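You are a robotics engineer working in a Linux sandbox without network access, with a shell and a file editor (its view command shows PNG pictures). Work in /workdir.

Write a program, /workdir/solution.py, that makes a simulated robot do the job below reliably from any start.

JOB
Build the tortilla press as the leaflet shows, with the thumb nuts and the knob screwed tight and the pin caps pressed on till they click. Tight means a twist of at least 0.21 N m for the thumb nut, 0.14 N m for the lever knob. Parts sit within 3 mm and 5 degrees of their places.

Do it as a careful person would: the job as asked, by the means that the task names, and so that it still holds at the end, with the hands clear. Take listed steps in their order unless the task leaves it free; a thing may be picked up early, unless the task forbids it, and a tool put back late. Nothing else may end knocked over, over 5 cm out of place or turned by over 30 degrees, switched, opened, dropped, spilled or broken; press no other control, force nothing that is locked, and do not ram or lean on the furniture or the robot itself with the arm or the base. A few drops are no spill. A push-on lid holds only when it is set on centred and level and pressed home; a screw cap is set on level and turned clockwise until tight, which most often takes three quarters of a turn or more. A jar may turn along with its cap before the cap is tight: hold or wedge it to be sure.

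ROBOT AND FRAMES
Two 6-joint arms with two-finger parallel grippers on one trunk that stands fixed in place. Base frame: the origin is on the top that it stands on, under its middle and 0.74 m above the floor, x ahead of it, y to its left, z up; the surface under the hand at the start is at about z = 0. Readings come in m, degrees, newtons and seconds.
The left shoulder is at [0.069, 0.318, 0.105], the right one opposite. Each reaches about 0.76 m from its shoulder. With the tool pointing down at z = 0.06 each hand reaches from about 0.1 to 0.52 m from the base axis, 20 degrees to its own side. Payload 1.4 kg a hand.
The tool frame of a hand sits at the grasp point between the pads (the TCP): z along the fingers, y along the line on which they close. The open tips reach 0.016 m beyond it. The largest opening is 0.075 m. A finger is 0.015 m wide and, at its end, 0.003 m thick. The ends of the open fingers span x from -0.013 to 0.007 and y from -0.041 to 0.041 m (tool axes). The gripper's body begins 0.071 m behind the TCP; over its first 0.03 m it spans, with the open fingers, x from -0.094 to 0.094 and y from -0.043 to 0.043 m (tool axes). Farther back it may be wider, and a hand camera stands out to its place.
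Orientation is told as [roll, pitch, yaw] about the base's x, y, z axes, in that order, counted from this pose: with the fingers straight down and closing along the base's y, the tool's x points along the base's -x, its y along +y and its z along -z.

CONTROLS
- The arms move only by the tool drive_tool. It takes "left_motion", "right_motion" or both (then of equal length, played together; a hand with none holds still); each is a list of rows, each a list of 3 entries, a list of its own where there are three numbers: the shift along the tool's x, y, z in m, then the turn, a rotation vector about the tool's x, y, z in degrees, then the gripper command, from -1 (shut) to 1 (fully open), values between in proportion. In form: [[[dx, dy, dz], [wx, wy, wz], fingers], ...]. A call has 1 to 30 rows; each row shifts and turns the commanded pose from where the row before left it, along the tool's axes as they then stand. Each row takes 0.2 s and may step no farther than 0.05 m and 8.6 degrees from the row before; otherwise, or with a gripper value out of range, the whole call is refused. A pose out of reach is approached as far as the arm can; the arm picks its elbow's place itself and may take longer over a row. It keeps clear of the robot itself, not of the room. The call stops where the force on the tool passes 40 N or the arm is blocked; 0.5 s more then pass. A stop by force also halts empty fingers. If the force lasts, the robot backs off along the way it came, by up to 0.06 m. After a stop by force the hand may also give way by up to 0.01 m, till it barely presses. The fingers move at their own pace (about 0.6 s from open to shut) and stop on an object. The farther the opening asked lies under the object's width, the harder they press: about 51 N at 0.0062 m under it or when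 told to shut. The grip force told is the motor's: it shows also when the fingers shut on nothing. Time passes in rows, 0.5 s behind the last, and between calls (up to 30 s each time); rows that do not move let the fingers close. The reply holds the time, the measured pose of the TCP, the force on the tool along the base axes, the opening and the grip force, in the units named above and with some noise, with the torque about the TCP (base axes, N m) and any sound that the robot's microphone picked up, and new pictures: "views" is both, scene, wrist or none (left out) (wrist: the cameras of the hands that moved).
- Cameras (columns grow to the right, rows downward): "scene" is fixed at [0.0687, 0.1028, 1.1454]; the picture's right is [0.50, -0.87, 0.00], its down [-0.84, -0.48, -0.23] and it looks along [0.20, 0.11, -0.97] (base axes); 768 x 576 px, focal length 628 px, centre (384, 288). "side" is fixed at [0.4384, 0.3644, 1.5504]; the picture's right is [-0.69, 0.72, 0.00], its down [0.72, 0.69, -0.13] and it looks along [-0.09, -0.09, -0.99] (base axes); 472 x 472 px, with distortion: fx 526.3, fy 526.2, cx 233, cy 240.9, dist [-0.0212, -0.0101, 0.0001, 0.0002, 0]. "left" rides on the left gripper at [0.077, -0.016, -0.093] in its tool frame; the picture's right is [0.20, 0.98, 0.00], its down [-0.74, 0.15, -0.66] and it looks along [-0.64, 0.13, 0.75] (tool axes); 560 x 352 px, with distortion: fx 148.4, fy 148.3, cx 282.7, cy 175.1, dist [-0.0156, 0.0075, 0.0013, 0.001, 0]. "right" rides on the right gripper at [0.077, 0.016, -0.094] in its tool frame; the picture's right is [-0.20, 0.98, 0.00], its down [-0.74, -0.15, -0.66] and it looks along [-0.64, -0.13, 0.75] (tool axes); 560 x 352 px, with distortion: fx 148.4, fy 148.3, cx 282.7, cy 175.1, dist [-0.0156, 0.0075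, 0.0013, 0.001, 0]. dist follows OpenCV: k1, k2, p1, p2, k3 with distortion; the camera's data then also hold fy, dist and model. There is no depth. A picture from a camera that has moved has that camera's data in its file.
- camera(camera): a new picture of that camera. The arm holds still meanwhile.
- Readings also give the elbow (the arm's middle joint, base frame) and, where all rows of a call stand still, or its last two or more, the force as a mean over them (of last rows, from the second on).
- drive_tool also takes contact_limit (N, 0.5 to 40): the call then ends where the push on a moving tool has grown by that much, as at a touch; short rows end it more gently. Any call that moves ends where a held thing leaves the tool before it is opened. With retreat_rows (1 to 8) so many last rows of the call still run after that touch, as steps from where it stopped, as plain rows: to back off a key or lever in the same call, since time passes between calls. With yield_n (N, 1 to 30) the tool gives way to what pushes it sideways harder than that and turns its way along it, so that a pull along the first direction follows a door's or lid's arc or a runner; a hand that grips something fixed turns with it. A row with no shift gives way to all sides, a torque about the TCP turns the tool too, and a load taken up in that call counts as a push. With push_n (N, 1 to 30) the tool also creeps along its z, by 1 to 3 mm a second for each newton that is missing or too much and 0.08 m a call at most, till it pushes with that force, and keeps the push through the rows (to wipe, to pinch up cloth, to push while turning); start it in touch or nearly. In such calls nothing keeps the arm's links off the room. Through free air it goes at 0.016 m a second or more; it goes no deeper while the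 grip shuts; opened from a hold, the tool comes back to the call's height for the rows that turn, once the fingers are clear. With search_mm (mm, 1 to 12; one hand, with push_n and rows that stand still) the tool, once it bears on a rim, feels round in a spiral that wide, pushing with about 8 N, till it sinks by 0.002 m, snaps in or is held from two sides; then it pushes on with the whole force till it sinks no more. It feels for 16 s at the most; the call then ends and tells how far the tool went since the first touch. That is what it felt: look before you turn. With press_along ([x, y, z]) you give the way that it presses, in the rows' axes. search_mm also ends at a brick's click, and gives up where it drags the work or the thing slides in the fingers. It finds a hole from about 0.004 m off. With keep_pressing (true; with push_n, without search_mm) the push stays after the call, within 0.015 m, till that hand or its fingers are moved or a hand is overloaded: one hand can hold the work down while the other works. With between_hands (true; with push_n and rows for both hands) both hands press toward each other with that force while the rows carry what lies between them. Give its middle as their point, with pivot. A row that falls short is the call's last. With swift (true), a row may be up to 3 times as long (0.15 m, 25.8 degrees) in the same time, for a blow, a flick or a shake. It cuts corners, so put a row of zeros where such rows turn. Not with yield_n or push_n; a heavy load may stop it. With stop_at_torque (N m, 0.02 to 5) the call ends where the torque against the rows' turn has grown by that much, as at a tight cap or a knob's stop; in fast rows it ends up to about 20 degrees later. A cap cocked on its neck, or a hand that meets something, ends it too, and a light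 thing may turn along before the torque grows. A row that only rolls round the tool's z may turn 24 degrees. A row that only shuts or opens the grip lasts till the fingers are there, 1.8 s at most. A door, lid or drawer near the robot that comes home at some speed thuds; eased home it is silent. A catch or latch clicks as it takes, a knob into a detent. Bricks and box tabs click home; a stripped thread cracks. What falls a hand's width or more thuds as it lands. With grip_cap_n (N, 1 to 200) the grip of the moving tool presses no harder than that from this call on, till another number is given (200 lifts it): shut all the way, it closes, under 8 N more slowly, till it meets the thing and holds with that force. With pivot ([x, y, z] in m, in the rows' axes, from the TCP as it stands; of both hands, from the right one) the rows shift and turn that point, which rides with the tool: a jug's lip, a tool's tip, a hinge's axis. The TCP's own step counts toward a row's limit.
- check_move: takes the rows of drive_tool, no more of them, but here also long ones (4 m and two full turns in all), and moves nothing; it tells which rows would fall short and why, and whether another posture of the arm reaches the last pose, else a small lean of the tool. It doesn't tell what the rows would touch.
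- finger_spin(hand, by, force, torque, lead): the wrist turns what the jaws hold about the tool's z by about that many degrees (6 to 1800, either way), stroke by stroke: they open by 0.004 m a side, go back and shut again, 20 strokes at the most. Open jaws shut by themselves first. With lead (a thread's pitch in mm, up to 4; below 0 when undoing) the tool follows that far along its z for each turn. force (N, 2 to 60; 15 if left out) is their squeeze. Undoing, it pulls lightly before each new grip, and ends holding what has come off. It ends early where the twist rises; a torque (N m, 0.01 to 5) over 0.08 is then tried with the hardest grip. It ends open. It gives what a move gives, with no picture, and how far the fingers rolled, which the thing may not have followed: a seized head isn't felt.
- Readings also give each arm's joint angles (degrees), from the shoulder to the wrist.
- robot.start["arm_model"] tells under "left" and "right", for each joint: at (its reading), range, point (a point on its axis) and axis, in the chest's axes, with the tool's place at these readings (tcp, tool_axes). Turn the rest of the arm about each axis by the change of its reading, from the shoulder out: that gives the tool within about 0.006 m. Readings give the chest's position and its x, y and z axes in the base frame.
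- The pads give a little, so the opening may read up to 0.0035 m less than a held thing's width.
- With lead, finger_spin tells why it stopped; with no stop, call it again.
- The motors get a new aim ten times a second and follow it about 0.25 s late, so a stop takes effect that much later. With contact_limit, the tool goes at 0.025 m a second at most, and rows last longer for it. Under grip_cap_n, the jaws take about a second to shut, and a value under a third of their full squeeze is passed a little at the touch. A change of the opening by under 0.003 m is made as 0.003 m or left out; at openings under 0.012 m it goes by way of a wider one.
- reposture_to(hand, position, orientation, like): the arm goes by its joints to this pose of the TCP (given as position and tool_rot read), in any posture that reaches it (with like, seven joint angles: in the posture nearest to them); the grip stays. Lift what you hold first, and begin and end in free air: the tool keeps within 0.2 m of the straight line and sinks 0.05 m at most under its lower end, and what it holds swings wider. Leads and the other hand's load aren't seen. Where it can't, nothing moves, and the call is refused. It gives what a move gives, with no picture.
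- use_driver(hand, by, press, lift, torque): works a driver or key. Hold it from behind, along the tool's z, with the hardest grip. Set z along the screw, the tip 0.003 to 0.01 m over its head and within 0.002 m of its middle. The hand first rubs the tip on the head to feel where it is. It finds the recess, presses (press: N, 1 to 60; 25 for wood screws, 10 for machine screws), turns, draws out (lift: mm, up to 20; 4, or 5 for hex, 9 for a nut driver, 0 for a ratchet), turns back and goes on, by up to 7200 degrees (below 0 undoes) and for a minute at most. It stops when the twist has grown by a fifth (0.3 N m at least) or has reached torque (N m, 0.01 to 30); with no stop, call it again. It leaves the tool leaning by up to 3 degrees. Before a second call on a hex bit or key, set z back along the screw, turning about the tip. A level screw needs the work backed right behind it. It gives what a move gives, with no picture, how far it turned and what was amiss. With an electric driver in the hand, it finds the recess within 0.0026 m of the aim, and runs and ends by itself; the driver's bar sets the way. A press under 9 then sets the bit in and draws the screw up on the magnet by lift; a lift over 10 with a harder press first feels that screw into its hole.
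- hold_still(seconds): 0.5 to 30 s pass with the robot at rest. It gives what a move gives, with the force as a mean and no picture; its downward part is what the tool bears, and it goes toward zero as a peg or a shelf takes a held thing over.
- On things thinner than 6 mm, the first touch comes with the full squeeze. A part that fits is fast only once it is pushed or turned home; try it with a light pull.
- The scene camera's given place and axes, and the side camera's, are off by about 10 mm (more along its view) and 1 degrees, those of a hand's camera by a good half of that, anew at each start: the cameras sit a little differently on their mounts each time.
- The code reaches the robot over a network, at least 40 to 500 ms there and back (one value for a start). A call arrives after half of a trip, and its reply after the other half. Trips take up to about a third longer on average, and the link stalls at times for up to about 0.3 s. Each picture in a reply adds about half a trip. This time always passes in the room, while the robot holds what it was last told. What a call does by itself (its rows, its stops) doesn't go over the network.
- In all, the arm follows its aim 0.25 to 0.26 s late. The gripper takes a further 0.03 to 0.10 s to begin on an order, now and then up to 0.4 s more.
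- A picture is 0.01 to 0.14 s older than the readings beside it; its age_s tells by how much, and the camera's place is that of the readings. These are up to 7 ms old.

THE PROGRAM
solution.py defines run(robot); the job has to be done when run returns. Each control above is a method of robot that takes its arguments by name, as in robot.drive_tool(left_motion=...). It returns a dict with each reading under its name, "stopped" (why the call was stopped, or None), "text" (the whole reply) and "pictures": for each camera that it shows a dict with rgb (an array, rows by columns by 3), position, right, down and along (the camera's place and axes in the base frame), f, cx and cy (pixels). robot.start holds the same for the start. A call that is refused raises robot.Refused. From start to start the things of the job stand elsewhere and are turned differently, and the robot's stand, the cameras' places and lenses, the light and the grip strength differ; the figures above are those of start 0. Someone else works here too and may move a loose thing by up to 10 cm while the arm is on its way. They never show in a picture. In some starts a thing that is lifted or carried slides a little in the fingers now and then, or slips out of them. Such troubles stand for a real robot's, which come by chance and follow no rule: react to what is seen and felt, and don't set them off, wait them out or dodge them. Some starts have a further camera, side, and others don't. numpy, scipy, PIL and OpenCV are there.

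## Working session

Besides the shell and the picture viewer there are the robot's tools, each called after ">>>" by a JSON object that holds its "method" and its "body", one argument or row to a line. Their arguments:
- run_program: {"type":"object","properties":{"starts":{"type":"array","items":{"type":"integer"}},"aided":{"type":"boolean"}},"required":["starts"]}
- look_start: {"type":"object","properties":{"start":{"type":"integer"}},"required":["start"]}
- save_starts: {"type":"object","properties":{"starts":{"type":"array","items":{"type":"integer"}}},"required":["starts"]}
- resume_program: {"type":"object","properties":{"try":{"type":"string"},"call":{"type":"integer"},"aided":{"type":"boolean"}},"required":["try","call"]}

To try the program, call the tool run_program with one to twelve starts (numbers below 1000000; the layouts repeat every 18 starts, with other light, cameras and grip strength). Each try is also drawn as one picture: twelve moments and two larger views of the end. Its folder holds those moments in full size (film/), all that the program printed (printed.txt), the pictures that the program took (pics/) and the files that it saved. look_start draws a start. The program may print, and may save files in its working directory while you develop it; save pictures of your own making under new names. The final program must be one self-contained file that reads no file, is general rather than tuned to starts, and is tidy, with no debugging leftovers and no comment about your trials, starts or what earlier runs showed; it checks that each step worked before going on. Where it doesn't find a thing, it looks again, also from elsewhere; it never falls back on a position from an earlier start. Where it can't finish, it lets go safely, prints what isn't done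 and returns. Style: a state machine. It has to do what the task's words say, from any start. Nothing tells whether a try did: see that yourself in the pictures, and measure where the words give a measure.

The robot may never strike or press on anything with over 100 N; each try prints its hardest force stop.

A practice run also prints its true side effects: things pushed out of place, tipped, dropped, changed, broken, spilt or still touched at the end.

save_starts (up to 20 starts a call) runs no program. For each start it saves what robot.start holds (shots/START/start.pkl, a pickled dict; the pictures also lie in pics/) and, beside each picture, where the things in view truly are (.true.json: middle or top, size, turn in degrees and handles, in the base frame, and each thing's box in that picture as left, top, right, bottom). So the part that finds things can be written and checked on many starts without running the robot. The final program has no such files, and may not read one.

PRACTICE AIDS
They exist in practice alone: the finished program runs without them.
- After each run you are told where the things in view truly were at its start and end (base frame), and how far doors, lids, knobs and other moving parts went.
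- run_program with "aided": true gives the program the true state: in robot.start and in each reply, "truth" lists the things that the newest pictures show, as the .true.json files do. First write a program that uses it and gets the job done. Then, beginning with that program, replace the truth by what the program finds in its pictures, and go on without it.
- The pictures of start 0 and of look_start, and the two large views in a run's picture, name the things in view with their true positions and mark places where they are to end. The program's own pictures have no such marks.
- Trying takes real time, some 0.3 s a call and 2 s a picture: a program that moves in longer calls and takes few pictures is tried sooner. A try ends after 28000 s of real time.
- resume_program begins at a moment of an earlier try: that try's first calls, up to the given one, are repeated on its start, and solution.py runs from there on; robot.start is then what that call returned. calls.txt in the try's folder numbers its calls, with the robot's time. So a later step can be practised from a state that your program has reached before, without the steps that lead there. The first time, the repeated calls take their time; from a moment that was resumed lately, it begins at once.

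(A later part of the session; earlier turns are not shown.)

```bash
cd /workdir; cat src/s05* src/s06* src/s07*
```

```text
# ---------------------------------------------------------------------------------------------
# The arms. Joint angles are the six that move, counted alike for both arms.
# ---------------------------------------------------------------------------------------------

SIDES = {"left": 1, "right": -1}
DOWN = np.diag([-1.0, 1.0, -1.0, 1.0])
JOINT_AXES = (2, 1, 1, 1, 2, 0)
LINKS = (shift(), shift(0.02), shift(z=0.264), shift(0.245, 0, 0.06), shift(0.074), shift())
FLANGE = shift(0.1663, 0, -0.044) @ turn(1, 90)
UPPER_ARM, FOREARM, FOREARM_ANGLE = 0.264, np.hypot(0.245, 0.06), np.arctan2(0.06, 0.245)
GRAVITY = -9.81 * Z
LINK_WEIGHTS = [(1, (0, 0, 0.132), 1.2 * GRAVITY), (2, (0.12, 0, 0.05), 0.9 * GRAVITY),
                (3, (0.06, 0, 0.04), 0.45 * GRAVITY), (4, (0.02, 0, 0), 0.35 * GRAVITY),
                (6, (-0.035, 0, -0.1), 0.7 * GRAVITY)]
NM_PER_DEGREE = np.array([1.4, 1.4, 1.4, 0.175, 0.175, 0.175])
SAG_PER_NM = np.array([0, 0.05, 0.05, 0.45, 0.9, 0.2])
SWIVEL_PLAY = 0.11
CAMERA_AXES = np.array([[0.2024, 0.9793, 0], [-0.7387, 0.1523, -0.6566], [-0.643, 0.1324, 0.7544]])
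FULL_OPENING = 0.075
PINCH = np.array([0, 0, 0.01])

# Balls that cover the arm, as (x, y, z, radius) in a link's frame, and those of one finger (mm).
LINK_BALLS = {
    1: [(0, 0, z, 0.05) for z in (0.06, 0.12, 0.18, 0.23)],
    2: [(0, 0, 0, 0.06), (0, 0, 0.055, 0.055)] + [(x, 0, 0.06, 0.045) for x in (0.06, 0.11, 0.16, 0.21)],
    3: [(0, 0, 0, 0.048), (0.03, 0, 0.06, 0.038), (0.074, 0, 0.04, 0.04), (0.074, 0, 0.075, 0.043)],
}
FINGER_BALLS = np.array([
    (x, r, z, r) for z, r, back, count in ((14.4, 1.5, -6.5, 3), (8, 2.1, -11.5, 4), (2, 2.6, -17, 4),
                                           (-5, 3.2, -23.5, 4), (-13, 4, -31, 4), (-23, 6, -41, 4),
                                           (-34, 8.5, -52, 3), (-47, 12, -66, 3), (-62, 12.7, -80, 3))
    for x in np.linspace(back + r, 6.2 - r, count)]) * MM
PALM_BALLS = np.array(
    [(x, y, -86, 16) for x in (-72, -51, -30, -9) for y in (-31, -10, 10, 31)]
    + [(x, y, z, 4) for x in (-85, 4) for y in (-44, 44) for z in (-75, -97)]
    + [(-44, 0, z, 34) for z in (-110, -135, -160, -185)]) * MM


def chain(q):
    """The frames of the six links and of the tool in the arm's foot; q may be a stack."""
    q = np.asarray(q, float)
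    frames, T = [], np.eye(4)
    for i, (link, axis) in enumerate(zip(LINKS, JOINT_AXES)):
        T = T @ link @ turn(axis, q[..., i])
        frames.append(T)
    return frames + [T @ FLANGE]


def shoulder_and_elbow(out, up):
    """The two angles (radians) that bring the forearm's end there; NaN where it is too far."""
    far = np.hypot(out, up)
    with np.errstate(invalid="ignore"):
        shoulder = np.arccos((UPPER_ARM ** 2 + far ** 2 - FOREARM ** 2) / (2 * UPPER_ARM * far))
        elbow = np.arccos((UPPER_ARM ** 2 + FOREARM ** 2 - far ** 2) / (2 * UPPER_ARM * FOREARM))
    return np.arctan2(out, up) - shoulder, np.pi / 2 - elbow + FOREARM_ANGLE


def unchain(T):
    """The joint angles for tool poses given in the arm's foot."""
    wrist = T @ inv(FLANGE)
    x, y, z = np.moveaxis(wrist[..., :3, 3], -1, 0)
    swivel = np.arctan2(y, x)
    M = turn(2, -swivel / DEG) @ wrist
    pitch = np.arctan2(-M[..., 2, 0], M[..., 0, 0])
    pitch = np.where(pitch < -np.pi / 2, pitch + 2 * np.pi, pitch)
    shoulder, elbow = shoulder_and_elbow(np.hypot(x, y) - 0.02 - 0.074 * np.cos(pitch),
                                         z + 0.074 * np.sin(pitch))
    return np.stack([swivel, shoulder, elbow, pitch - shoulder - elbow,
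                     np.arcsin(np.clip(M[..., 1, 0], -1, 1)),
                     np.arctan2(-M[..., 1, 2], M[..., 1, 1])], -1) / DEG


def body_jacobian(q):
    """The tool's twist, in its own axes, for a degree of each joint."""
    *links, tool = chain(q)
    columns = [adjoint(inv(tool) @ link)[:, 3 + axis] for link, axis in zip(links, JOINT_AXES)]
    return np.array(columns).T * DEG


def joint_torques(q, forces):
    """The joints' torques under forces, each a link's number, a point in it and a vector."""
    frames = chain(q)
    torques = np.zeros(np.shape(q))
    for link, centre, force in forces:
        point = apply(frames[link], centre)
        for joint in range(min(link + 1, 6)):
            (x, y, z), axis = (point - frames[joint][..., :3, 3]).T, frames[joint][..., :3, JOINT_AXES[joint]].T
            torques[..., joint] += (axis[0] * (y * force[2] - z * force[1]) + axis[1] * (z * force[0] - x * force[2])
                                    + axis[2] * (x * force[1] - y * force[0])).T
    return torques


class Joints(Frame):
    """The tool in the arm's foot: the read angles plus their offsets, sag and gear play."""

    def __init__(self, belief, foot, q):
        self.offsets, self.sag = np.zeros(6), SAG_PER_NM.copy()
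        self.q, self.play, self.load = q, 0.0, []
        deviations = np.r_[0.5, 1, 1.5, 2.5, 2, 3.5, SAG_PER_NM * 0.3 + 0.005]
        super().__init__(belief, foot, None, np.diag(deviations ** 2))
        self.move_to(q)

    def bend(self, q):
        return self.offsets + self.sag * joint_torques(q, LINK_WEIGHTS + self.load) + np.eye(6)[0] * self.play

    def own_jacobian(self):
        J = body_jacobian(self.q + self.bend(self.q))
        return np.c_[J, J * joint_torques(self.q, LINK_WEIGHTS + self.load)]

    def correct(self, error):
        self.offsets, self.sag = self.offsets + error[:6], self.sag + error[6:]
        self.move_to(self.q)

    def move_to(self, q):
        self.play = np.clip(self.play - (q[0] - self.q[0]), -SWIVEL_PLAY, SWIVEL_PLAY)
        self.q = q
        self.local = chain(q + self.bend(q))[-1]


class Arm:
    def __init__(self, belief, name, reply):
        self.name, self.side = name, SIDES[name]
        self.mount = shift(0.06, 0.3 * self.side, 0.105)
        self.low = np.array([-160.5 - 12.5 * self.side, -88, -68, -88, -88, -118])
        self.high = np.array([160.5 - 12.5 * self.side, 118, 85, 88, 88, 118])
        self.aim = self.read_angles(reply)
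        self.foot = Frame(belief, None, self.mount, spread((7, 7, 3), (0.7, 0.7, 0.5)))
        self.joints = Joints(belief, self.foot, self.aim)
        self.tool = Frame(belief, self.joints, shift(), spread((0.2, 0.2, 0.4), 0.08))
        self.hand = Frame(belief, self.tool, shift(), spread(0.4, 0.12))
        axes = CAMERA_AXES * np.array([[self.side, 1, 1], [1, self.side, 1], [1, self.side, 1]])
        seat = pose(Rotation.from_matrix(axes.T).as_matrix(), (0.0777, -0.016 * self.side, -0.0943))
        self.camera = Frame(belief, self.hand, seat, spread((3.5, 4.5, 9), 0.4))
        self.lens = Picture(reply["pictures"][name])
        self.opening = self.width = reply[name + "_width"]
        self.held, self.mishaps = None, []
        self.aim_known = False
        self.bias = np.zeros(6)
        self.finger_fits = 0

    @property
    def q(self):
        return self.joints.q

    def read_angles(self, reply):
        roll, pitch, yaw = reply[self.name + "_tool_rot"]
        T = shift(*reply[self.name + "_position"]) @ turn(2, yaw) @ turn(1, pitch) @ turn(0, roll) @ DOWN
        q = unchain(inv(self.mount) @ T)
        if not np.isfinite(q).all():
            a, s = reply[self.name + "_joint angles"], -self.side
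            q = np.array([s * a[0], a[1], a[3] - 90, a[4], -s * (a[5] - 90), s * a[6]])
        return q

    def take_reading(self, reply):
        q = self.read_angles(reply)
        moved = np.abs(q - self.q)
        self.width = reply[self.name + "_width"]
        self.joints.move_to(q)
        if moved.max() > 0.12:
            keep = np.exp(-moved.max() / 15 - 0.03)
            swivel = body_jacobian(q)[:, 0] * min(moved[0], 0.06)
            self.hand.local = twist(untwist(self.hand.local) * keep)
            self.hand.blur(spread(0.4, 0.12) * (1 - keep ** 2) + np.outer(swivel, swivel) * keep, keep)

    @contextmanager
    def supposing(self, q):
        """Believes for a while that the arm stands at other joint angles."""
        joints = self.joints
        before = joints.q, joints.play, joints.local
        joints.move_to(q)
        yield
        joints.q, joints.play, joints.local = before

    def as_read(self, q):
        """The tool pose that the robot reads, and is told, for joint angles."""
        return self.mount @ chain(q)[-1]

    def command(self, q, push=None):
        """The aim that brings the soft joints to q under their load, pushing with a force if told."""
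        aim = q + self.bias - joint_torques(q, self.joints.load) / NM_PER_DEGREE
        if push is not None:
            aim += joint_torques(q, [(6, PINCH, push)]) * (1 / NM_PER_DEGREE + self.joints.sag)
        return aim

    def frames(self, q):
        """Where the links and the hand truly are at read joint angles."""
        frames = [self.foot.pose @ T for T in chain(q + self.joints.bend(q))]
        return frames[:-1] + [frames[-1] @ self.tool.local @ self.hand.local]

    def solve(self, T):
        """The read joint angles that put the hand truly at T; NaN where it is out of reach."""
        true = unchain(inv(self.foot.pose) @ T @ inv(self.tool.local @ self.hand.local))
        return true - self.joints.bend(true - self.joints.offsets)

    def slack(self, q):
        """How many degrees the joints stay inside their limits."""
        return np.nan_to_num(np.minimum(q - self.low, self.high - q).min(-1), nan=-99)

    def hand_balls(self, opening):
        lens = self.camera.local[:3, 3] - self.camera.local[:3, 2] * 0.011
        stalk = [np.r_[lens + share * ((-0.044, 0, -0.12) - lens), 0.009] for share in (0.22, 0.4, 0.58)]
        finger = FINGER_BALLS + (0, opening / 2, 0, 0)
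        return np.vstack([finger, finger * (1, -1, 1, 1), PALM_BALLS, np.r_[lens, 0.024], stalk])

    def balls(self, q, opening):
        """Centres and radii of the balls that cover the arm; the links' come first."""
        frames = self.frames(q)
        groups = [(frames[i], np.array(balls)) for i, balls in LINK_BALLS.items()]
        groups.append((frames[-1], self.hand_balls(opening)))
        return (np.concatenate([apply(T, balls[:, :3]) for T, balls in groups], -2),
                np.concatenate([balls[:, 3] for _, balls in groups]))


# ---------------------------------------------------------------------------------------------
# Keeping clear of things
# ---------------------------------------------------------------------------------------------

SIGHT = 0.04
ROOMY = 0.015
JOINT_PACE = np.array([1.6, 1.6, 1.3, 1, 1, 1])
WALL_WAYS = np.array([X, Y, -Y])
LINK_BALL_COUNT = sum(map(len, LINK_BALLS.values()))


def shape_distance(shape, points):
    """How far points, given in a shape's frame, lie outside its boxes."""
    nearest = np.full(len(points), np.inf)
    for middle, half, rounding in shape.boxes:
        x, y, z = (np.abs(points - middle) - half + (rounding, rounding, 0)).T
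        flat = np.hypot(np.maximum(x, 0), np.maximum(y, 0)) + np.minimum(np.maximum(x, y), 0) - rounding
        outside = np.hypot(np.maximum(flat, 0), np.maximum(z, 0))
        nearest = np.minimum(nearest, outside + np.minimum(np.maximum(flat, z), 0))
    return nearest


def shape_clearance(shape, T, centres, radii):
    """The gap between a shape at T and each of a stack of ball sets, up to SIGHT."""
    gaps = np.full(len(centres), SIGHT)
    local = apply(inv(T), centres)
    beyond = np.abs(local - shape.middle) - (shape.high - shape.low) / 2
    sets, balls = np.nonzero(np.maximum(np.maximum(beyond[..., 0], beyond[..., 1]), beyond[..., 2])
                             < radii + SIGHT)
    np.minimum.at(gaps, sets, shape_distance(shape, local[sets, balls]) - radii[balls])
    return gaps


class Space:
    """What one arm has to keep clear of.

    solids: (shape, pose) pairs. load: the (shape, pose in the hand) of what is carried.
    walls: how far they stand along WALL_WAYS. other: the other arm's balls.
    """

    def __init__(self, arm, opening, solids, walls, other=None, load=None):
        self.arm, self.opening, self.walls, self.other, self.load = arm, opening, walls, other, load
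        self.solids = solids + [(STAND, np.eye(4))]
        self.skeleton = np.vstack([apply(T, shape.skeleton) for shape, T in self.solids])

    def clearance(self, qs):
        parts = np.array_split(qs, 1 + len(qs) // 250)
        return np.concatenate([self.some_clearance(part) for part in parts if len(part)] + [[]])

    def some_clearance(self, qs):
        centres, radii = self.arm.balls(qs, self.opening)
        gaps = np.full(len(qs), SIGHT)
        if self.load:
            shape, seat = self.load
            held = self.arm.frames(qs)[-1] @ seat
            centres = np.concatenate([centres, apply(held, shape.skeleton)], 1)
            radii = np.r_[radii, np.zeros(len(shape.skeleton))]
            offsets = self.skeleton - apply(held, shape.middle)[:, None]
            sets, points = np.nonzero((offsets ** 2).sum(-1) < (shape.radius + SIGHT) ** 2)
            local = np.einsum("ni,nij->nj", offsets[sets, points], held[sets, :3, :3]) + shape.middle
            np.minimum.at(gaps, sets, shape_distance(shape, local))
        gaps = np.minimum(gaps, (centres[..., 2] - radii).min(1))
        gaps = np.minimum(gaps, (self.walls - centres @ WALL_WAYS.T - radii[:, None]).min((1, 2)))
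        low, high = centres.min((0, 1)) - 0.1, centres.max((0, 1)) + 0.1
        for shape, T in self.solids:
            middle = apply(T, shape.middle)
            if norm(middle - np.clip(middle, low, high)) < shape.radius:
                first = 2 if shape is STAND else 0
                gaps = np.minimum(gaps, shape_clearance(shape, T, centres[:, first:], radii[first:]))
        far_balls = slice(LINK_BALL_COUNT, None)
        for i in range(4):
            own = norm(centres[:, far_balls] - centres[:, i:i + 1]) - radii[far_balls] - radii[i]
            gaps = np.minimum(gaps, own.min(1))
        if self.other:
            gaps = np.minimum(gaps, ball_clearance(centres, radii, *self.other))
        return gaps

    def zone_gap(self, qs):
        """How far the hand, where it is read to be, keeps from the zone round the arm's foot."""
        balls = self.arm.hand_balls(self.opening)
        return shape_clearance(FOOT_ZONE, np.eye(4), apply(chain(qs)[-1], balls[:, :3]), balls[:, 3])

    def rate(self, poses, ways, length):
        """A cost for standing at each of poses and leaving it along its way; inf if impossible."""
        distances = (0, 0.004, length / 2, length)
        stops = raised(poses.reshape(-1, 1, 4, 4), distances, np.reshape(ways, (-1, 1, 3)))
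        qs = self.arm.solve(stops)
        slack = self.arm.slack(qs).min(1)
        slack[np.nan_to_num(np.abs(np.diff(qs, axis=1)).max((1, 2))) > 30] = -99
        costs = np.full(len(stops), np.inf)
        good = np.flatnonzero(slack > 1.5)
        gaps = self.clearance(qs[good].reshape(-1, 6)).reshape(len(good), len(distances))
        cramped = 3 * (1 - np.minimum(gaps[:, 1:].min(1) / 0.008, 1)) ** 2
        strained = 2 * (1 - np.minimum(slack[good] / 10, 1)) ** 2 + 0.3 * (qs[good, 0, 5] / 90) ** 2
        barred = 5 * ramp(np.minimum(self.zone_gap(qs[good, 0]), self.zone_gap(qs[good, -1])), 0.012, -0.02)
        costs[good] = np.where(gaps.min(1) > 0.3 * MM, cramped + strained + barred, np.inf)
        for mishap in self.arm.mishaps:
            errors = inv(mishap) @ stops[:, 0]
            costs += 3 * ramp(norm(errors[:, :3, 3]), 0.09, 0.04) * ramp(np.trace(errors, axis1=1, axis2=2), 3.7, 4)
        return costs.reshape(poses.shape[:-2])

    def nudged(self, q, way):
        """Joint angles near q with the hand shifted by about way."""
        for _ in range(3):
            J = body_jacobian(q) * np.r_[1, 1, 1, 0.05, 0.05, 0.05][:, None]
            J[:, (q > self.arm.high - 3) | (q < self.arm.low + 3)] = 0
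            wanted = np.r_[way @ chain(q)[-1][:3, :3] / 3, 0, 0, 0]
            q = q + np.linalg.solve(J.T @ J + 2e-7 * np.eye(6), J.T @ wanted)
            q = np.clip(q, self.arm.low + 2, self.arm.high - 2)
        return q

    def route(self, start, goal):
        """A list of joint angles from start to goal through free air, or None."""
        ends = np.array([start, goal])
        end_gaps = self.clearance(ends) - 0.5 * MM
        end_points = self.arm.frames(ends)[-1][:, :3, 3]
        least_zone_gap = min(0.012, self.zone_gap(ends).min() - 0.003)
        if end_gaps[1] < -1.5 * MM:
            return None

        def passable(qs, margin):
            points = self.arm.frames(qs)[-1][:, :3, 3]
            needed = (end_gaps + 0.12 * norm(points[:, None] - end_points)).min(1)
            return (self.clearance(qs) >= np.minimum(needed, margin)) & (self.zone_gap(qs) > least_zone_gap)

        line = start + np.outer((0, 0.15, 0.35, 0.5, 0.65, 0.85, 1), goal - start)
        nodes = [self.nudged(q, Z * height) for q in line for height in (0.025, 0.055, 0.09, 0.14, 0.2)]
        nodes += [self.nudged(q, np.r_[aside, height]) for q in ends[end_gaps < ROOMY]
                  for aside in disc(0.045, corners=8) for height in (0, 0.04)]
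        random = np.random.default_rng(0)
        for margin, extra in ((ROOMY, 0), (ROOMY / 2, 60), (ROOMY / 3, 200), (ROOMY / 6, 200)):
            scattered = np.array(nodes)[random.integers(len(nodes), size=extra)]
            scattered = scattered + random.normal(0, 1, (extra, 6)) * (12, 12, 12, 18, 18, 25)
            vias = np.vstack([nodes, scattered[self.arm.slack(scattered) > 2]])
            path = self.search(np.vstack([ends, vias[passable(vias, margin)]]),
                               lambda qs: passable(qs, margin).all())
            if path is not None:
                return path
        return None

    def search(self, nodes, passable):
        """The shortest passable way from the first node to the second; edges are tried lazily."""
        heights = self.arm.frames(nodes)[-1][:, 2, 3]
        lengths = norm((nodes[:, None] - nodes) * JOINT_PACE)
        costs = lengths ** 1.1 * (1 + (8 if self.load else 1) * np.maximum.outer(heights, heights)) + 15
        tried = np.zeros(costs.shape, bool)
        for _ in range(150):
            before = dijkstra(costs, indices=0, return_predecessors=True)[1]
            if before[1] < 0:
                return None
            order = [1]
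            while order[0] != 0:
                order.insert(0, before[order[0]])
            for a, b in zip(order, order[1:]):
                if not tried[a, b]:
                    tried[a, b] = tried[b, a] = True
                    if not passable(np.linspace(nodes[a], nodes[b], int(lengths[a, b] / 2) + 3)):
                        costs[a, b] = costs[b, a] = 0
                        break
            else:
                return nodes[order]
        return None


def ball_clearance(centres, radii, others, other_radii):
    """The gap between each of a stack of ball sets and one further set, up to SIGHT."""
    gaps = np.full(len(centres), SIGHT)
    low = (others - other_radii[:, None]).min(0) - SIGHT
    high = (others + other_radii[:, None]).max(0) + SIGHT
    sets, balls = np.nonzero(norm(centres - np.clip(centres, low, high)) < radii)
    if len(sets):
        between_balls = cdist(centres[sets, balls], others) - other_radii
        np.minimum.at(gaps, sets, between_balls.min(1) - radii[balls])
    return gaps


# ---------------------------------------------------------------------------------------------
# How each kind of part is gripped, lies and goes into its place
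# ---------------------------------------------------------------------------------------------

Grip = namedtuple("Grip", "pose cost")
CLEARANCE = 0.006


class Handling(namedtuple("Handling", "width grips turns seat_turns way travel marks")):
    """A part goes in against its way, from travel off, which is CLEARANCE before it could touch.

    turns leave its shape as it is, seat_turns its fit. marks are the points that have to meet (mm).
    """

    @property
    def keys(self):
        return np.array(self.marks) * MM

    @property
    def weights(self):
        return 1 - 0.7 * np.abs(self.way)


def pinch(point, leans, depth, yaw=0, cost=0.0, best_lean=0):
    """Grips that close along y turned by yaw, with point (mm) that far beyond the TCP."""
    return [Grip(shift(*np.array(point) * MM) @ turn(2, yaw) @ turn(1, lean) @ DOWN @ shift(z=-depth * MM),
                 cost + ((lean - best_lean) / 45) ** 2) for lean in leans]


def both_ways(point, leans, depth, yaw=0, **options):
    return pinch(point, leans, depth, yaw, **options) + pinch(point, leans, depth, yaw + 180, **options)


LEANS = range(-60, 46, 15)
FINE_LEANS = range(-36, 37, 9)
ONCE, TWICE, ALL_ROUND = turn(2, [0]), turn(2, [0, 180]), turn(2, np.arange(0, 360, 15))
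EIGHT_FLATS, ANY_ROLL = turn(1, np.arange(0, 360, 45)), turn(1, np.arange(0, 360, 15))
HANDLING = {
    "fork": Handling(0.0374, pinch((0, 0, 75), LEANS, 2) + pinch((0, 0, 56), (-90, -75, -60), 2),
                     TWICE, TWICE, Z, 0.021, [(0, FORK_STUD_Y, 0), (0, -FORK_STUD_Y, 0)]),
    "hinge": Handling(0.0374, pinch((0, 0, 33), LEANS, 2),
                      TWICE, TWICE, Z, 0.021, [(0, HINGE_STUD_Y, 0), (0, -HINGE_STUD_Y, 0)]),
    "plate": Handling(0.028, [grip for x, cost in ((7.5, 0), (-4, 1), (-15, 2.5))
                              for grip in both_ways((x, 0, 34), range(-60, 43, 6), 3, cost=cost)],
                      ONCE, ONCE, Z, 0.037, [(PLATE_HOLE_X, 0, 20), (0, 0, 0)]),
    "lever": Handling(0.028, [grip for x in (0, -30, 30, -60, 60, -85)
                              for grip in both_ways((x, 0, 12), LEANS, 8, cost=(x / 50) ** 2)],
                      ONCE, ONCE, Z, 0.03, [(LEVER_HOLE_X, 0, 0), (0, 0, 0)]),
    "pad": Handling(0.028, pinch((0, 0, 11), FINE_LEANS, 10),
                    TWICE, TWICE, Z, 0.018, [(25, 0, 0), (-25, 0, 0)]),
    "nut": Handling(0.027, pinch((0, 0, 11), FINE_LEANS, 10.5), ALL_ROUND, ALL_ROUND, Z, 0.017, [(0, 0, 0)]),
    "knob": Handling(0.035, pinch((0, 0, 23), LEANS, 6), ALL_ROUND, ALL_ROUND, Z, 0.017, [(0, 0, 0)]),
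    "pin": Handling(0.0214, both_ways((0, 10.5, 0), FINE_LEANS, 10.5, yaw=90),
                    EIGHT_FLATS, ANY_ROLL, Y, 0.059, [(0, -SHANK, 0)]),
    "cap": Handling(0.0219, both_ways((0, -2, 0), FINE_LEANS, 10.5, yaw=90),
                    EIGHT_FLATS, ANY_ROLL, -Y, 0.0215, [(0, CAP_HALF, 0)]),
}

SCREWED, SWIVELLING, WATCHED = ("nut", "knob"), ("plate", "lever"), ("plate", "lever", "pin")
HOLDS = {"pin": both_ways((0, 10.5, 0), range(-90, 91, 15), 10.5, yaw=90),
         "cap": both_ways((0, -2, 0), range(-90, 91, 15), 10.5, yaw=90)}

MASSES = {"plate": 0.53, "fork": 0.32, "hinge": 0.27, "lever": 0.12, "nut": 0.055, "pin": 0.05,
          "pad": 0.04, "knob": 0.03, "cap": 0.01}
# How far a part may sit from its place, as deviations in mm and degrees.
PLAY = {"fork": ((0.5, 0.5, 0.1), (0.1, 0.1, 0.4)), "hinge": ((0.5, 0.5, 0.1), (0.1, 0.1, 0.4)),
        "plate": ((1, 1.5, 0.1), (0.1, 0.1, 1)), "lever": ((1, 1.5, 0.3), (0.3, 0.3, 1)),
        "pad": ((0.6, 0.6, 0.1), (0.1, 0.1, 1)), "nut": (0.3, 0.2), "knob": (0.3, 0.2),
        "pin": ((0.5, 1.5, 0.5), (1, 30, 1)), "cap": ((0.5, 1.5, 0.5), (1, 30, 1))}
CENTRES_OF_MASS = {"plate": (0.0075, 0, 0.015), "fork": (0, 0, 0.026), "hinge": (0, 0, 0.01)}


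def at(x=0, y=0, z=0):
    return shift(x * MM, y * MM, z * MM)


def spiral(step, axis=2, yaw=0.0):
    """Poses spread evenly (step in mm) across an axis, ever farther out and turned a little to and fro."""
    angles = np.arange(1, 11) * 137.5
    arms = np.outer(step * MM * np.sqrt(np.arange(1, 11)), X)
    return raised(turn(2, yaw * np.sin(angles * 2 * DEG)), 1, (turn(axis, angles)[:, :3, :3] @ arms[..., None])[..., 0])


# Where to try next, from its supposed place, when a part has come down on a rim.
SIDEWAYS = np.array([at(y=side * y) for y in (1.2, 2.4, 3.6, 4.8) for side in (1, -1)])
TAPS = {"plate": SIDEWAYS, "lever": SIDEWAYS, "fork": spiral(1.1, yaw=0.9), "hinge": spiral(1.1, yaw=0.8),
        "pad": spiral(1.1, yaw=1.5), "nut": spiral(0.9), "knob": spiral(0.9),
        "pin": spiral(1.6, 1), "cap": spiral(1.6, 1)}


# The leaflet's steps: each part with its place on a part that is already there.
Step = namedtuple("Step", "name kind anchor seat")
LEAFLET = [
    Step("lever bracket", "fork", "base", at(FORK_X, 0, BOARD_TOP)),
    Step("hinge bracket", "hinge", "base", at(HINGE_X, 0, BOARD_TOP)),
    *(Step(f"thumb nut {n}", "nut", "base", at(x, y, BOARD_TOP + FOOT)) for n, (x, y) in enumerate(STUDS, 1)),
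    Step("plate", "plate", "base", at(0, 0, BOARD_TOP)),
    Step("hinge pin", "pin", "hinge bracket", at(0, EAR_OUTSIDE, HINGE_HOLE_Z)),
    Step("hinge cap", "cap", "hinge bracket", at(0, -EAR_OUTSIDE - CAP_HALF, HINGE_HOLE_Z)),
    Step("wear pad", "pad", "plate", at(PEGS_X, 0, RIB_TOP)),
    Step("lever", "lever", "base", at(FORK_X - LEVER_HOLE_X, 0, BOARD_TOP + RIB_TOP + PAD_TOP)),
    Step("lever pin", "pin", "lever bracket", at(0, EAR_OUTSIDE, FORK_HOLE_Z)),
    Step("lever cap", "cap", "lever bracket", at(0, -EAR_OUTSIDE - CAP_HALF, FORK_HOLE_Z)),
    Step("knob", "knob", "lever", at(LEVER_STUD_X, 0, LEVER_TOP)),
]


def grip_poses(kind):
    return np.array([grip.pose for grip in HANDLING[kind].grips])


def grip_costs(kind):
    return np.array([grip.cost for grip in HANDLING[kind].grips])
```

```bash
cd /workdir; cat src/s08* src/s10* src/s04*
```

```text
# ---------------------------------------------------------------------------------------------
# Moving and looking
# ---------------------------------------------------------------------------------------------

SHUT = 0.0
STICTION = np.array([0.7, 1.3, 0.9, 1.5, 1.5, 1.5])
FADING = np.linspace(1, 0, 14) * np.resize((1, -1), 14)
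GOOD_FIT = 0.2


def quiet_dither(q):
    """A joint wiggle that frees every joint from its friction and moves the TCP least."""
    wiggles = grid(*[(1, -1)] * 6) * STICTION
    motion = wiggles @ body_jacobian(q).T * (1, 1, 1, 0.03, 0.03, 0.03)
    return wiggles[norm(motion).argmin()]


class Rig:
    """The robot and what it believes about the room."""

    def __init__(self, robot):
        self.robot, self.reply = robot, robot.start
        self.belief = Belief()
        self.arms = [Arm(self.belief, name, robot.start) for name in SIDES]
        self.things, self.snaps = [], 0
        balls = [arm.balls(arm.q, arm.width) for arm in self.arms]
        self.walls = np.max([(centres @ WALL_WAYS.T + radii[:, None]).max(0) for centres, radii in balls], 0)

    def other(self, arm):
        return self.arms[arm is self.arms[0]]

    def space(self, arm, opening=None, without=(), carrying=True):
        other = self.other(arm)
        solids = [(t.shape, t.pose) for t in self.things if t is not arm.held and t not in without]
        load = (arm.held.shape, arm.held.local) if arm.held and carrying else None
        opening = arm.width if opening is None else opening
        return Space(arm, opening, solids, self.walls, other.balls(other.q, other.width), load)

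    def call(self, control, **arguments):
        try:
            self.reply = getattr(self.robot, control)(**arguments)
        except self.robot.Refused as refusal:
            raise Trouble(f"{control} was refused: {refusal}")
        self.snaps += "snap" in self.reply["text"]
        for arm in self.arms:
            arm.take_reading(self.reply)
        return self.reply

    def drive(self, plans, **options):
        """Plays (aim, opening) lists, one for each arm given. Tells why it stopped, if it did."""
        count = max(map(len, plans.values()))
        for first in range(0, count, 30):
            motions = {}
            for arm, plan in plans.items():
                rows = motions[arm.name + "_motion"] = []
                for i in range(first, min(first + 30, count)):
                    aim, arm.opening = plan[min(i, len(plan) - 1)]
                    step = untwist(inv(arm.as_read(arm.aim)) @ arm.as_read(aim))
                    rows.append([step[:3].tolist(), (step[3:] / DEG).tolist(),
                                 float(np.clip(2 * arm.opening / FULL_OPENING - 1, -1, 1))])
                    arm.aim = aim
            reply = self.call("drive_tool", **motions, **options)
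            stopped = reply["stopped"] or ("as far as the arm can" in reply["text"] and "it fell short")
            if stopped:
                for arm in plans:
                    arm.aim, arm.aim_known = arm.q, False
                return stopped
        return None

    def rows_through(self, arm, qs, stride, opening=None, start=None):
        """A plan through joint angles in steps of at most stride (m), from the present aim."""
        plan, last = [], arm.aim if start is None else start
        for q in qs:
            fine = np.linspace(last, arm.command(q), 9)
            tools = chain(fine)[-1]
            steps = np.array([apart(a, b) for a, b in zip(tools, tools[1:])]).max(0) * 8
            count = int(np.ceil(max(steps[0] / stride, steps[1] / min(8.2, stride * 400), 1e-6)))
            plan += [(aim, arm.opening if opening is None else opening)
                     for aim in np.linspace(last, fine[-1], count + 1)[1:]]
            last = fine[-1]
        return plan

    def reach(self, arm, T):
        q = arm.solve(T)
        if not np.all(arm.slack(q) > -1):
            raise Trouble(f"the {arm.name} hand cannot reach there")
        return q

    def line(self, arm, T):
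        """Joint angles along the straight way from where the hand is to T."""
        count = 1 + int(apart(arm.hand.pose, T)[0] / 0.015)
        return self.reach(arm, between(arm.hand.pose, T, np.arange(1, count + 1) / count))

    def slide(self, arm, T, stride=0.01, **options):
        return self.drive({arm: self.rows_through(arm, self.line(arm, T), stride)}, **options)

    def set_fingers(self, arm, opening):
        if self.drive({arm: [(arm.aim, opening)] * 2}):
            raise Trouble("the fingers were stopped")

    def resume_aim(self, arm):
        """Tells the arm a pose outright, so that the relative rows start from a known one."""
        arm.bias = np.zeros(6)
        q = arm.command(arm.q)
        T = arm.as_read(q)
        angles = Rotation.from_matrix((T @ DOWN)[:3, :3]).as_euler("xyz", degrees=True)
        with suppress(Trouble):
            self.call("reposture_to", hand=arm.name, position=T[:3, 3].tolist(), orientation=angles.tolist(),
                      like=list(self.reply[arm.name + "_joint angles"]))
            arm.aim, arm.aim_known = q, True

    def travel(self, arm, q, opening=None):
        """Goes to joint angles through free air; the fingers change on the way."""
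        if not arm.aim_known or np.abs(arm.bias).max() > 1:
            self.resume_aim(arm)
        space = self.space(arm, None if opening is None else max(opening, arm.width))
        path = space.route(arm.q, q)
        if path is None:
            raise Trouble(f"no free way for the {arm.name} arm")
        plan, last = [], arm.aim
        for a, b in zip(path, path[1:]):
            pieces = np.linspace(a, b, 2 + int(norm((b - a) * JOINT_PACE) / 22))
            gaps = space.clearance(np.linspace(a, b, 3 * len(pieces) - 2))
            for i, piece in enumerate(pieces[1:]):
                stride = np.clip(0.012 + gaps[3 * i:3 * i + 4].min(), 0.015, 0.035 if arm.held else 0.048)
                plan += self.rows_through(arm, [piece], stride, opening, last)
                last = plan[-1][0]
        stopped = self.drive({arm: plan})
        if stopped or np.abs(arm.q - q).max() > 10:
            arm.aim_known = False
            raise Trouble(f"the {arm.name} arm did not get through: {stopped}")

    def miss(self, arm, T):
        """How far the hand is from T; with a part in it, how far across its way that part's keys are."""
        if arm.held is None:
            return max(apart(arm.hand.pose, T)[0], apart(arm.hand.pose, T)[1] * 0.5 * MM)
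        how, error = HANDLING[arm.held.kind], inv(T @ arm.held.local) @ arm.held.pose
        misses = (apply(error, how.keys) - how.keys) * how.weights
        return max(norm(misses).max(), apart(arm.hand.pose, T)[1] * 0.5 * MM)

    def settle(self, arm, T, tolerance, tries=5):
        """Brings the hand to rest at T nearby, wiggling the joints out of their friction."""
        q = self.reach(arm, T)
        for _ in range(tries):
            if self.miss(arm, T) < tolerance:
                return True
            wiggle = quiet_dither(q)
            plan = self.rows_through(arm, self.line(arm, T), 0.01)[:-1]
            if self.drive({arm: plan + [(arm.command(q) + wiggle * share, arm.opening) for share in FADING]}):
                raise Trouble(f"the {arm.name} hand met something")
            arm.bias = np.clip(arm.bias + 0.8 * (q - arm.q), -4, 4)
        return self.miss(arm, T) < tolerance

    def screen(self, viewer, but=()):
        """A test for which points, given in a camera's frame, are hidden from it or nearly so."""
        into = inv(viewer.pose)
        solids = [(t.shape, into @ t.pose) for t in self.things if t not in but] + [(STAND, into)]
        centres, radii = [], []
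        for arm in self.arms:
            own = arm.camera is viewer
            balls = arm.balls(arm.q, arm.width)
            centres.append(apply(into, balls[0][:LINK_BALL_COUNT if own else None]))
            radii.append(balls[1][:LINK_BALL_COUNT if own else None])
            if own and arm.hand not in but:
                hand = into @ arm.hand.pose
                solids += [(FINGERS[s], hand @ shift(y=s * arm.width / 2)) for s in (-1, 1)] + [(PALM, hand)]
        centres, radii = np.vstack(centres), np.concatenate(radii)
        solids = [(shape, inv(T), apply(T, shape.middle), shape.radius + 0.002) for shape, T in solids]

        def hidden(points):
            far = norm(points)
            along = np.clip(points @ centres.T / far[:, None], 0, far[:, None])
            mask = ((centres ** 2).sum(1) - 2 * along * (points @ centres.T) / far[:, None] + along ** 2
                    < radii ** 2).any(1)
            for shape, U, middle, radius in solids:
                ahead = points @ middle / far
                near = ~mask & (middle @ middle - ahead ** 2 < radius ** 2) & (ahead - radius < far)
                if near.any():
                    mask[near] = shape.hides(U[:3, 3], apply(U, points[near]), 1 * MM)
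            return mask
        return hidden

    def leeway(self, thing):
        """How a thing may have moved unnoticed: in the fingers, or where it stands loose."""
        for arm in self.arms:
            if arm.held is thing:
                swing = 4 if thing.shape.radius > 0.03 else 0.3
                return thing.looseness((2.5, 0.2, 2.5), (0.4, swing, 0.4), arm.hand.pose @ shift(z=0.008))
        if thing.parent is None:
            return thing.looseness((2, 2, 0.1), (0.05, 0.05, 12 if thing.kind == "cap" else 1.5))
        return None

    def assembly(self, thing):
        """A thing with all that is fitted to it, and their shape as one."""
        members = [thing] + [t for t in self.things if t.parent is thing]
        if len(members) == 1:
            return members, thing.shape
        shape = Shape()
        for member in members:
            shape.join(member.shape, inv(thing.pose) @ member.pose)
        return members, shape.done()

    def observe(self, picture, viewer, thing, leeway=None, plausible=lambda T: True):
        """Fits a thing, with all that is fitted to it, where it is expected; believes a good fit."""
        members, shape = self.assembly(thing)
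        T, _, prior = self.belief.relation(viewer, thing)
        hidden = self.screen(viewer, members)
        fit, looser = fit_shape(picture, shape, T, prior, hidden), np.zeros((6, 6))
        for freedom, margin in () if leeway is None else ((leeway, 0.01), (12 * leeway, 0.05)):
            moved = fit_shape(picture, shape, T, prior + freedom, hidden)
            if moved and moved.score > GOOD_FIT and moved.size > 25 and plausible(T @ twist(moved.offset)):
                gain = (moved.score - (fit.score if fit else 0) - margin) * moved.size
                if gain > 3 and evidence(moved, prior + freedom) > evidence(moved, prior) + 2:
                    fit, looser = moved, freedom
        if fit is None or fit.score < GOOD_FIT or fit.size < 15 or not plausible(T @ twist(fit.offset)):
            return None
        thing.blur(looser)
        self.belief.absorb(viewer, thing, fit)
        return fit

    def picture(self, camera):
        return Picture(self.robot.camera(camera=camera)["pictures"][camera])

    def wrist_picture(self, arm):
        """A picture from a hand's camera; the first ones also tell how the camera sits."""
        picture = self.picture(arm.name)
        if arm.finger_fits < 5 and arm.held is None:
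            T, _, prior = self.belief.relation(arm.camera, arm.hand)
            fit = fit_shape(picture, draw_finger_lines(arm.side, arm.width), T, prior,
                            self.screen(arm.camera, [arm.hand]))
            if fit and fit.score > 0.35:
                self.belief.absorb(arm.camera, arm.hand, fit)
                arm.finger_fits += 1
        return picture


# ---------------------------------------------------------------------------------------------
# Choosing hands, grips and places
# ---------------------------------------------------------------------------------------------

HOVER = 0.035
WIDE, NARROW = 0.014, 0.007
STROKE_STEP = 12
SNAP_FORCE = 18.0
FURTHER_RELAY = 12.0

# grip: the hand in the thing's frame. way: along which it leaves. place: where the thing goes.
Move = namedtuple("Move", "cost arm thing grip way place is_relay")
Strokes = namedtuple("Strokes", "cost arm axis grip sweep")
Options = namedtuple("Options", "poses ways costs")


def cheapest(poses, ways, costs):
    """Keeps the cheapest option in each row."""
    rows, best = np.arange(len(costs)), costs.argmin(1)
    return Options(poses[rows, best], np.broadcast_to(ways, costs.shape + (3,))[rows, best], costs[rows, best])


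def yielding(arm, qs, way):
    """A cost for how far the aims must lie beyond the hand to press along way."""
    aims = qs + joint_torques(qs, [(6, PINCH, way * SNAP_FORCE)]) * (1 / NM_PER_DEGREE + arm.joints.sag)
    lead = norm((chain(aims)[-1] - chain(qs)[-1])[:, :3, 3])
    return 2 * (lead / 0.1) ** 2 + 5 * ramp(arm.slack(aims), 2, -4)


class Planner(Finder):
    def room(self, arm, opening, without, alone=False):
        """An empty hand's space with the other arm parked, or left out."""
        space, other = self.space(arm, opening, without, carrying=False), self.other(arm)
        space.other = None if alone else other.balls(self.parking(other), FULL_OPENING)
        return space

    def rate_picks(self, arm, thing, T):
        """For each grip, the best way to take a thing lying at T: from above, or along the fingers."""
        how = HANDLING[thing.kind]
        space = self.room(arm, how.width + WIDE, [thing])
        poses = T @ how.turns @ grip_poses(thing.kind)[:, None]
        ways = np.concatenate([np.broadcast_to(Z, poses.shape[:2] + (3,)), -poses[..., :3, 2]], 1)
        poses = np.concatenate([poses, poses], 1)
        return cheapest(poses, ways, space.rate(poses, ways, HOVER) + 2 * (1 - ways[..., 2]) + 1e3 * (ways[..., 2] < 0.6))

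    def rate_puts(self, arm, thing, T, pin=None):
        """For each grip, the best way to bring a thing to T; a cap needs the other hand on its pin."""
        how = HANDLING[thing.kind]
        poses, way = T @ how.seat_turns @ grip_poses(thing.kind)[:, None], T[:3, :3] @ how.way
        costs = self.room(arm, how.width + NARROW, [thing], pin).rate(poses, way, how.travel)
        if pin:
            good = np.isfinite(costs)
            costs[good] += self.rate_pairs(arm, poses[good], pin)[1].min(0, initial=np.inf)
        return cheapest(poses, way, costs)

    def rate_holds(self, arm, thing):
        """The ways to take hold of a pin's head or a cap where it sits."""
        space = self.room(arm, HANDLING[thing.kind].width + WIDE, [thing], alone=True)
        poses = thing.pose @ ANY_ROLL @ np.array([grip.pose for grip in HOLDS[thing.kind]])[:, None]
        costs = space.rate(poses, -poses[..., :3, 2], HOVER)
        return poses[np.isfinite(costs)], costs[np.isfinite(costs)]

    def rate_pairs(self, arm, poses, pin):
        """The other hand's holds on a pin, and the cost of each with each of this hand's poses at the cap."""
        other, way = self.other(arm), pin.pose[:3, 1]
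        if not len(poses) or arm.side * way[1] > 0:
            return [], np.zeros((0, len(poses)))
        holds, costs = self.rate_holds(other, pin)
        if not len(holds):
            return [], np.zeros((0, len(poses)))
        qs, other_qs = arm.solve(poses), other.solve(holds)
        balls, (others, radii) = arm.balls(qs, 0.03), other.balls(other_qs, 0.03)
        gaps = np.array([ball_clearance(*balls, centres, radii) for centres in others])
        costs = (costs + yielding(other, other_qs, -way))[:, None] + yielding(arm, qs, way)
        return holds, np.where(gaps > 0.004, costs + 3 * ramp(gaps, 0.025, 0) ** 2, np.inf)

    def plan_move(self, things, T, pin=None):
        """The best move of one of things to T, or else to a place from which it can go on to T."""
        puts = {arm: self.rate_puts(arm, things[0], T, pin) for arm in self.arms}
        picks = {(thing, arm): self.rate_picks(arm, thing, thing.pose) for thing in things for arm in self.arms}
        move = min((self.join(arm, thing, picks[thing, arm], puts[arm]) for thing, arm in picks),
                   key=lambda move: move.cost)
        if move.cost > 4 + min(options.costs.min() for options in puts.values()):
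            for thing in things:
                relay = self.plan_relay(thing, {arm: picks[thing, arm] for arm in self.arms}, puts)
                move = relay if relay and relay.cost + 2 < move.cost else move
        if move.cost > 100:
            raise Trouble(f"no grip takes the {things[0].kind} to its place")
        return move

    def join(self, arm, thing, picks, puts):
        costs = picks.costs + puts.costs + grip_costs(thing.kind)
        i = costs.argmin()
        grip = inv(thing.pose) @ picks.poses[i]
        return Move(costs[i], arm, thing, grip, picks.ways[i], puts.poses[i] @ inv(grip), False)

    def plan_regrip(self, arm, thing):
        """The best grip on a part where it sits."""
        picks = self.rate_picks(arm, thing, thing.pose)
        return self.join(arm, thing, picks, picks)

    def vacant_spots(self, thing):
        """Poses at which a thing could lie on the table, and how far from everything else."""
        cells = grid(np.arange(80) * 0.01, np.arange(-100, 100) * 0.01, [0.005])
        gaps = np.minimum((self.walls - cells @ WALL_WAYS.T).min(1), cells[:, 0])
        for shape, T in [(t.shape, t.pose) for t in self.things if t is not thing] + [(STAND, np.eye(4))]:
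            for height in (0, 0.03):
                gaps = np.minimum(gaps, shape_distance(shape, apply(inv(T), cells + Z * height)))
        random = np.random.default_rng(len(self.belief.frames) + int(self.reply["t"]))
        spots = stands(random.uniform((0.05, -0.7, 0), (0.62, 0.7, 360), (12000, 3))) @ GUISES[thing.kind].lying
        body = grid(*(np.linspace(a, b, 2 + int((b - a) / 0.02)) for a, b in zip(thing.shape.low[:2], thing.shape.high)), [0])
        i, j = np.moveaxis(np.rint(apply(spots, body)[..., :2] / 0.01).astype(int), -1, 0)
        room = gaps.reshape(80, 200)[np.clip(i, 0, 79), np.clip(j + 100, 0, 199)].min(1)
        return spots[room > 0.015], room[room > 0.015]

    def plan_relay(self, thing, picks, puts):
        """A move to a free place on the table, where some hand can take the thing anew."""
        spots, room = self.vacant_spots(thing)
        puts = {arm: options._replace(costs=np.minimum(options.costs, options.costs.min() + FURTHER_RELAY))
                for arm, options in puts.items()}
        turns = HANDLING[thing.kind].turns
        poses = turns[turns[:, 2, 2] > 0.99][::1 + len(turns) // 12] @ grip_poses(thing.kind)[:, None]
        spots, room = (values[:300000 // poses[..., 0, 0].size] for values in (spots, room))
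        first, second = [], []
        for arm in self.arms:
            into, tools = inv(arm.foot.pose), spots[:, None, None] @ poses
            slack = np.minimum(*(arm.slack(unchain(into @ shift(z=z) @ tools) - arm.joints.offsets) for z in (0, HOVER)))
            costs = 2 * ramp(slack.max(2), 12, 0) ** 2 + 1e3 * (slack.max(2) < 3) + grip_costs(thing.kind)
            first.append((costs + picks[arm].costs).min(1))
            second.append((costs + puts[arm].costs).min(1))
        extras = 2 * ramp(room, 0.045, 0.01) ** 2 + 2 * norm(spots[:, :3, 3] - thing.centre)
        hopes = np.min(first, 0) + np.min(second, 0) + extras
        best = None
        for i in np.argsort(hopes)[:25]:
            if hopes[i] > (best.cost - 0.7 if best else 100):
                break
            there = {arm: self.rate_picks(arm, thing, spots[i]) for arm in self.arms}
            move = min((self.join(arm, thing, picks[arm], there[arm]) for arm in self.arms), key=lambda m: m.cost)
            cost = move.cost + extras[i] + min(self.join(arm, thing, there[arm], puts[arm]).cost for arm in self.arms)
            if cost < (best.cost if best else 100):
                best = move._replace(cost=cost, is_relay=True)
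        return best

    def plan_set_down(self, arm):
        """The move that puts what a hand holds on a free place near by."""
        thing, how = arm.held, HANDLING[arm.held.kind]
        spots, room = self.vacant_spots(thing)
        costs = 2 * ramp(room, 0.045, 0.01) ** 2 + 5 * norm(spots[:, :3, 3] - thing.centre)
        poses = spots[:, None] @ how.turns[::1 + len(how.turns) // 12] @ inv(thing.local)
        costs = np.where((arm.slack(arm.solve(poses)) > 8) & (poses[..., 2, 2] < -0.4), costs[:, None], np.inf)
        likeliest = costs.argsort(None)[:300]
        poses, costs = poses.reshape(-1, 4, 4)[likeliest], costs.ravel()[likeliest]
        costs += self.room(arm, how.width + WIDE, [thing]).rate(poses, Z, HOVER)
        if not np.isfinite(costs).any():
            raise Trouble(f"there is no place for the {thing.kind}")
        return Move(costs.min(), arm, thing, inv(thing.local), Z, poses[costs.argmin()] @ thing.local, True)

    def plan_strokes(self, thing, T):
        """The hand and grip that can turn a part at its seat T farthest in one stroke."""
        plans = []
        for arm in self.arms:
            axes, grips = T @ turn(2, -np.arange(0, 360, STROKE_STEP)), grip_poses(thing.kind)
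            space = self.room(arm, HANDLING[thing.kind].width + WIDE, [thing])
            free = space.rate(axes @ grips[:, None], Z, 0.02) < 2.6
            runs = np.stack([np.roll(free, -k, 1) for k in range(len(axes))], -1).cumprod(-1).sum(-1)
            for grip, run, cost in zip(grips, runs, grip_costs(thing.kind)):
                sweep = min(run.max() - 1, 15) * STROKE_STEP
                if sweep > 0:
                    start = (run.argmax() + (run.max() - 1 - sweep // STROKE_STEP) // 2) % len(axes)
                    plans.append(Strokes(200 / sweep + cost, arm, axes[start], grip, sweep))
        if not plans:
            raise Trouble(f"no hand can turn the {thing.kind}")
        return min(plans, key=lambda plan: plan.cost)


# ---------------------------------------------------------------------------------------------
# What is believed: a tree of frames under one Kalman filter
# ---------------------------------------------------------------------------------------------

def evidence(fit, prior):
    """The log likelihood of a fit under a prior, up to a constant."""
    offset = np.linalg.solve(np.linalg.inv(prior) + fit.information, fit.pull)
    return (fit.pull @ offset - np.linalg.slogdet(np.eye(6) + fit.information @ prior)[1]) / 2


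class Belief:
    def __init__(self):
        self.frames = []
        self.covariance = np.zeros((0, 0))

    def add(self, frame, covariance):
        """Makes room for a frame's errors and tells where they stand in the state."""
        old = len(self.covariance)
        self.covariance = np.pad(self.covariance, (0, len(covariance)))
        self.covariance[old:, old:] = covariance
        self.frames.append(frame)
        return slice(old, old + len(covariance))

    def relation(self, viewer, frame):
        """The pose of frame in viewer, its Jacobian by the state, and its covariance."""
        T = inv(viewer.pose) @ frame.pose
        A = frame.jacobian() - adjoint(inv(T)) @ viewer.jacobian()
        return T, A, A @ self.covariance @ A.T + frame.roughness

    def absorb(self, viewer, frame, fit):
        """Takes in a fit of frame as seen from viewer."""
        T, A, before = self.relation(viewer, frame)
        gain = np.linalg.solve(before, A @ self.covariance).T
        after = np.linalg.inv(np.linalg.inv(before) + fit.information)
        offset = after @ fit.pull
        goal = T @ twist(A @ gain @ offset)
        for _ in range(2):
            errors = gain @ offset
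            for each in self.frames:
                each.correct(errors[each.span])
            offset = untwist(inv(frame.pose) @ viewer.pose @ goal)
        self.covariance -= gain @ (before - after) @ gain.T
        self.covariance = (self.covariance + self.covariance.T) / 2


class Frame:
    """A frame whose pose in its parent, or in the room, is estimated."""

    roughness = spread(0.1, 0.04)

    def __init__(self, belief, parent, local, covariance):
        self.belief, self.parent, self.local = belief, parent, local
        self.span = belief.add(self, covariance)

    @property
    def pose(self):
        return self.local if self.parent is None else self.parent.pose @ self.local

    def own_jacobian(self):
        return np.eye(6)

    def jacobian(self):
        if self.parent is None:
            J = np.zeros((6, len(self.belief.covariance)))
        else:
            J = adjoint(inv(self.local)) @ self.parent.jacobian()
        J[:, self.span] += self.own_jacobian()
        return J

    def correct(self, error):
        self.local = self.local @ twist(error)

    def blur(self, covariance, keep=1.0):
        """Keeps a share of the frame's present error and adds a fresh one."""
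        P = self.belief.covariance
        P[self.span] *= keep
        P[:, self.span] *= keep
        P[self.span, self.span] += covariance

    def put(self, parent, local, covariance):
        """Sets the frame anew, forgetting where it was."""
        self.parent, self.local = parent, local
        self.blur(covariance, keep=0)

    def rebase(self, T):
        """Takes another frame, which stands at T in this one, for its own."""
        A, P = adjoint(inv(T)), self.belief.covariance
        self.local = self.local @ T
        P[self.span] = A @ P[self.span]
        P[:, self.span] = P[:, self.span] @ A.T

    def hand_to(self, parent):
        """Changes the parent and keeps the pose."""
        J, T = self.jacobian(), self.pose
        self.parent, self.local = parent, T if parent is None else inv(parent.pose) @ T
        if parent is not None:
            J -= adjoint(inv(self.local)) @ parent.jacobian()
        P = self.belief.covariance
        P[self.span] = J @ P
        P[:, self.span] = P @ J.T


class Thing(Frame):
    """proof counts the marks seen that tell its one end from the other."""

    def __init__(self, belief, kind):
        super().__init__(belief, None, shift(), spread(0.01, 0.01))
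        self.kind, self.proof, self.seen_close = kind, 0.0, False
        if kind == "leaflet":
            self.roughness = spread(4, 1)

    @property
    def shape(self):
        return SHAPES[self.kind]

    @property
    def centre(self):
        return apply(self.pose, self.shape.middle)

    def looseness(self, mm, degrees, axes=None):
        """The covariance of shifts and turns along axes (the room's if None) about its middle."""
        axes = pose(None, self.centre) if axes is None else axes
        A = adjoint(inv(self.pose) @ axes)
        covariance = A @ spread(mm, degrees) @ A.T
        if self.kind in ("nut", "knob"):
            covariance[5] = covariance[:, 5] = 0
        return covariance
```

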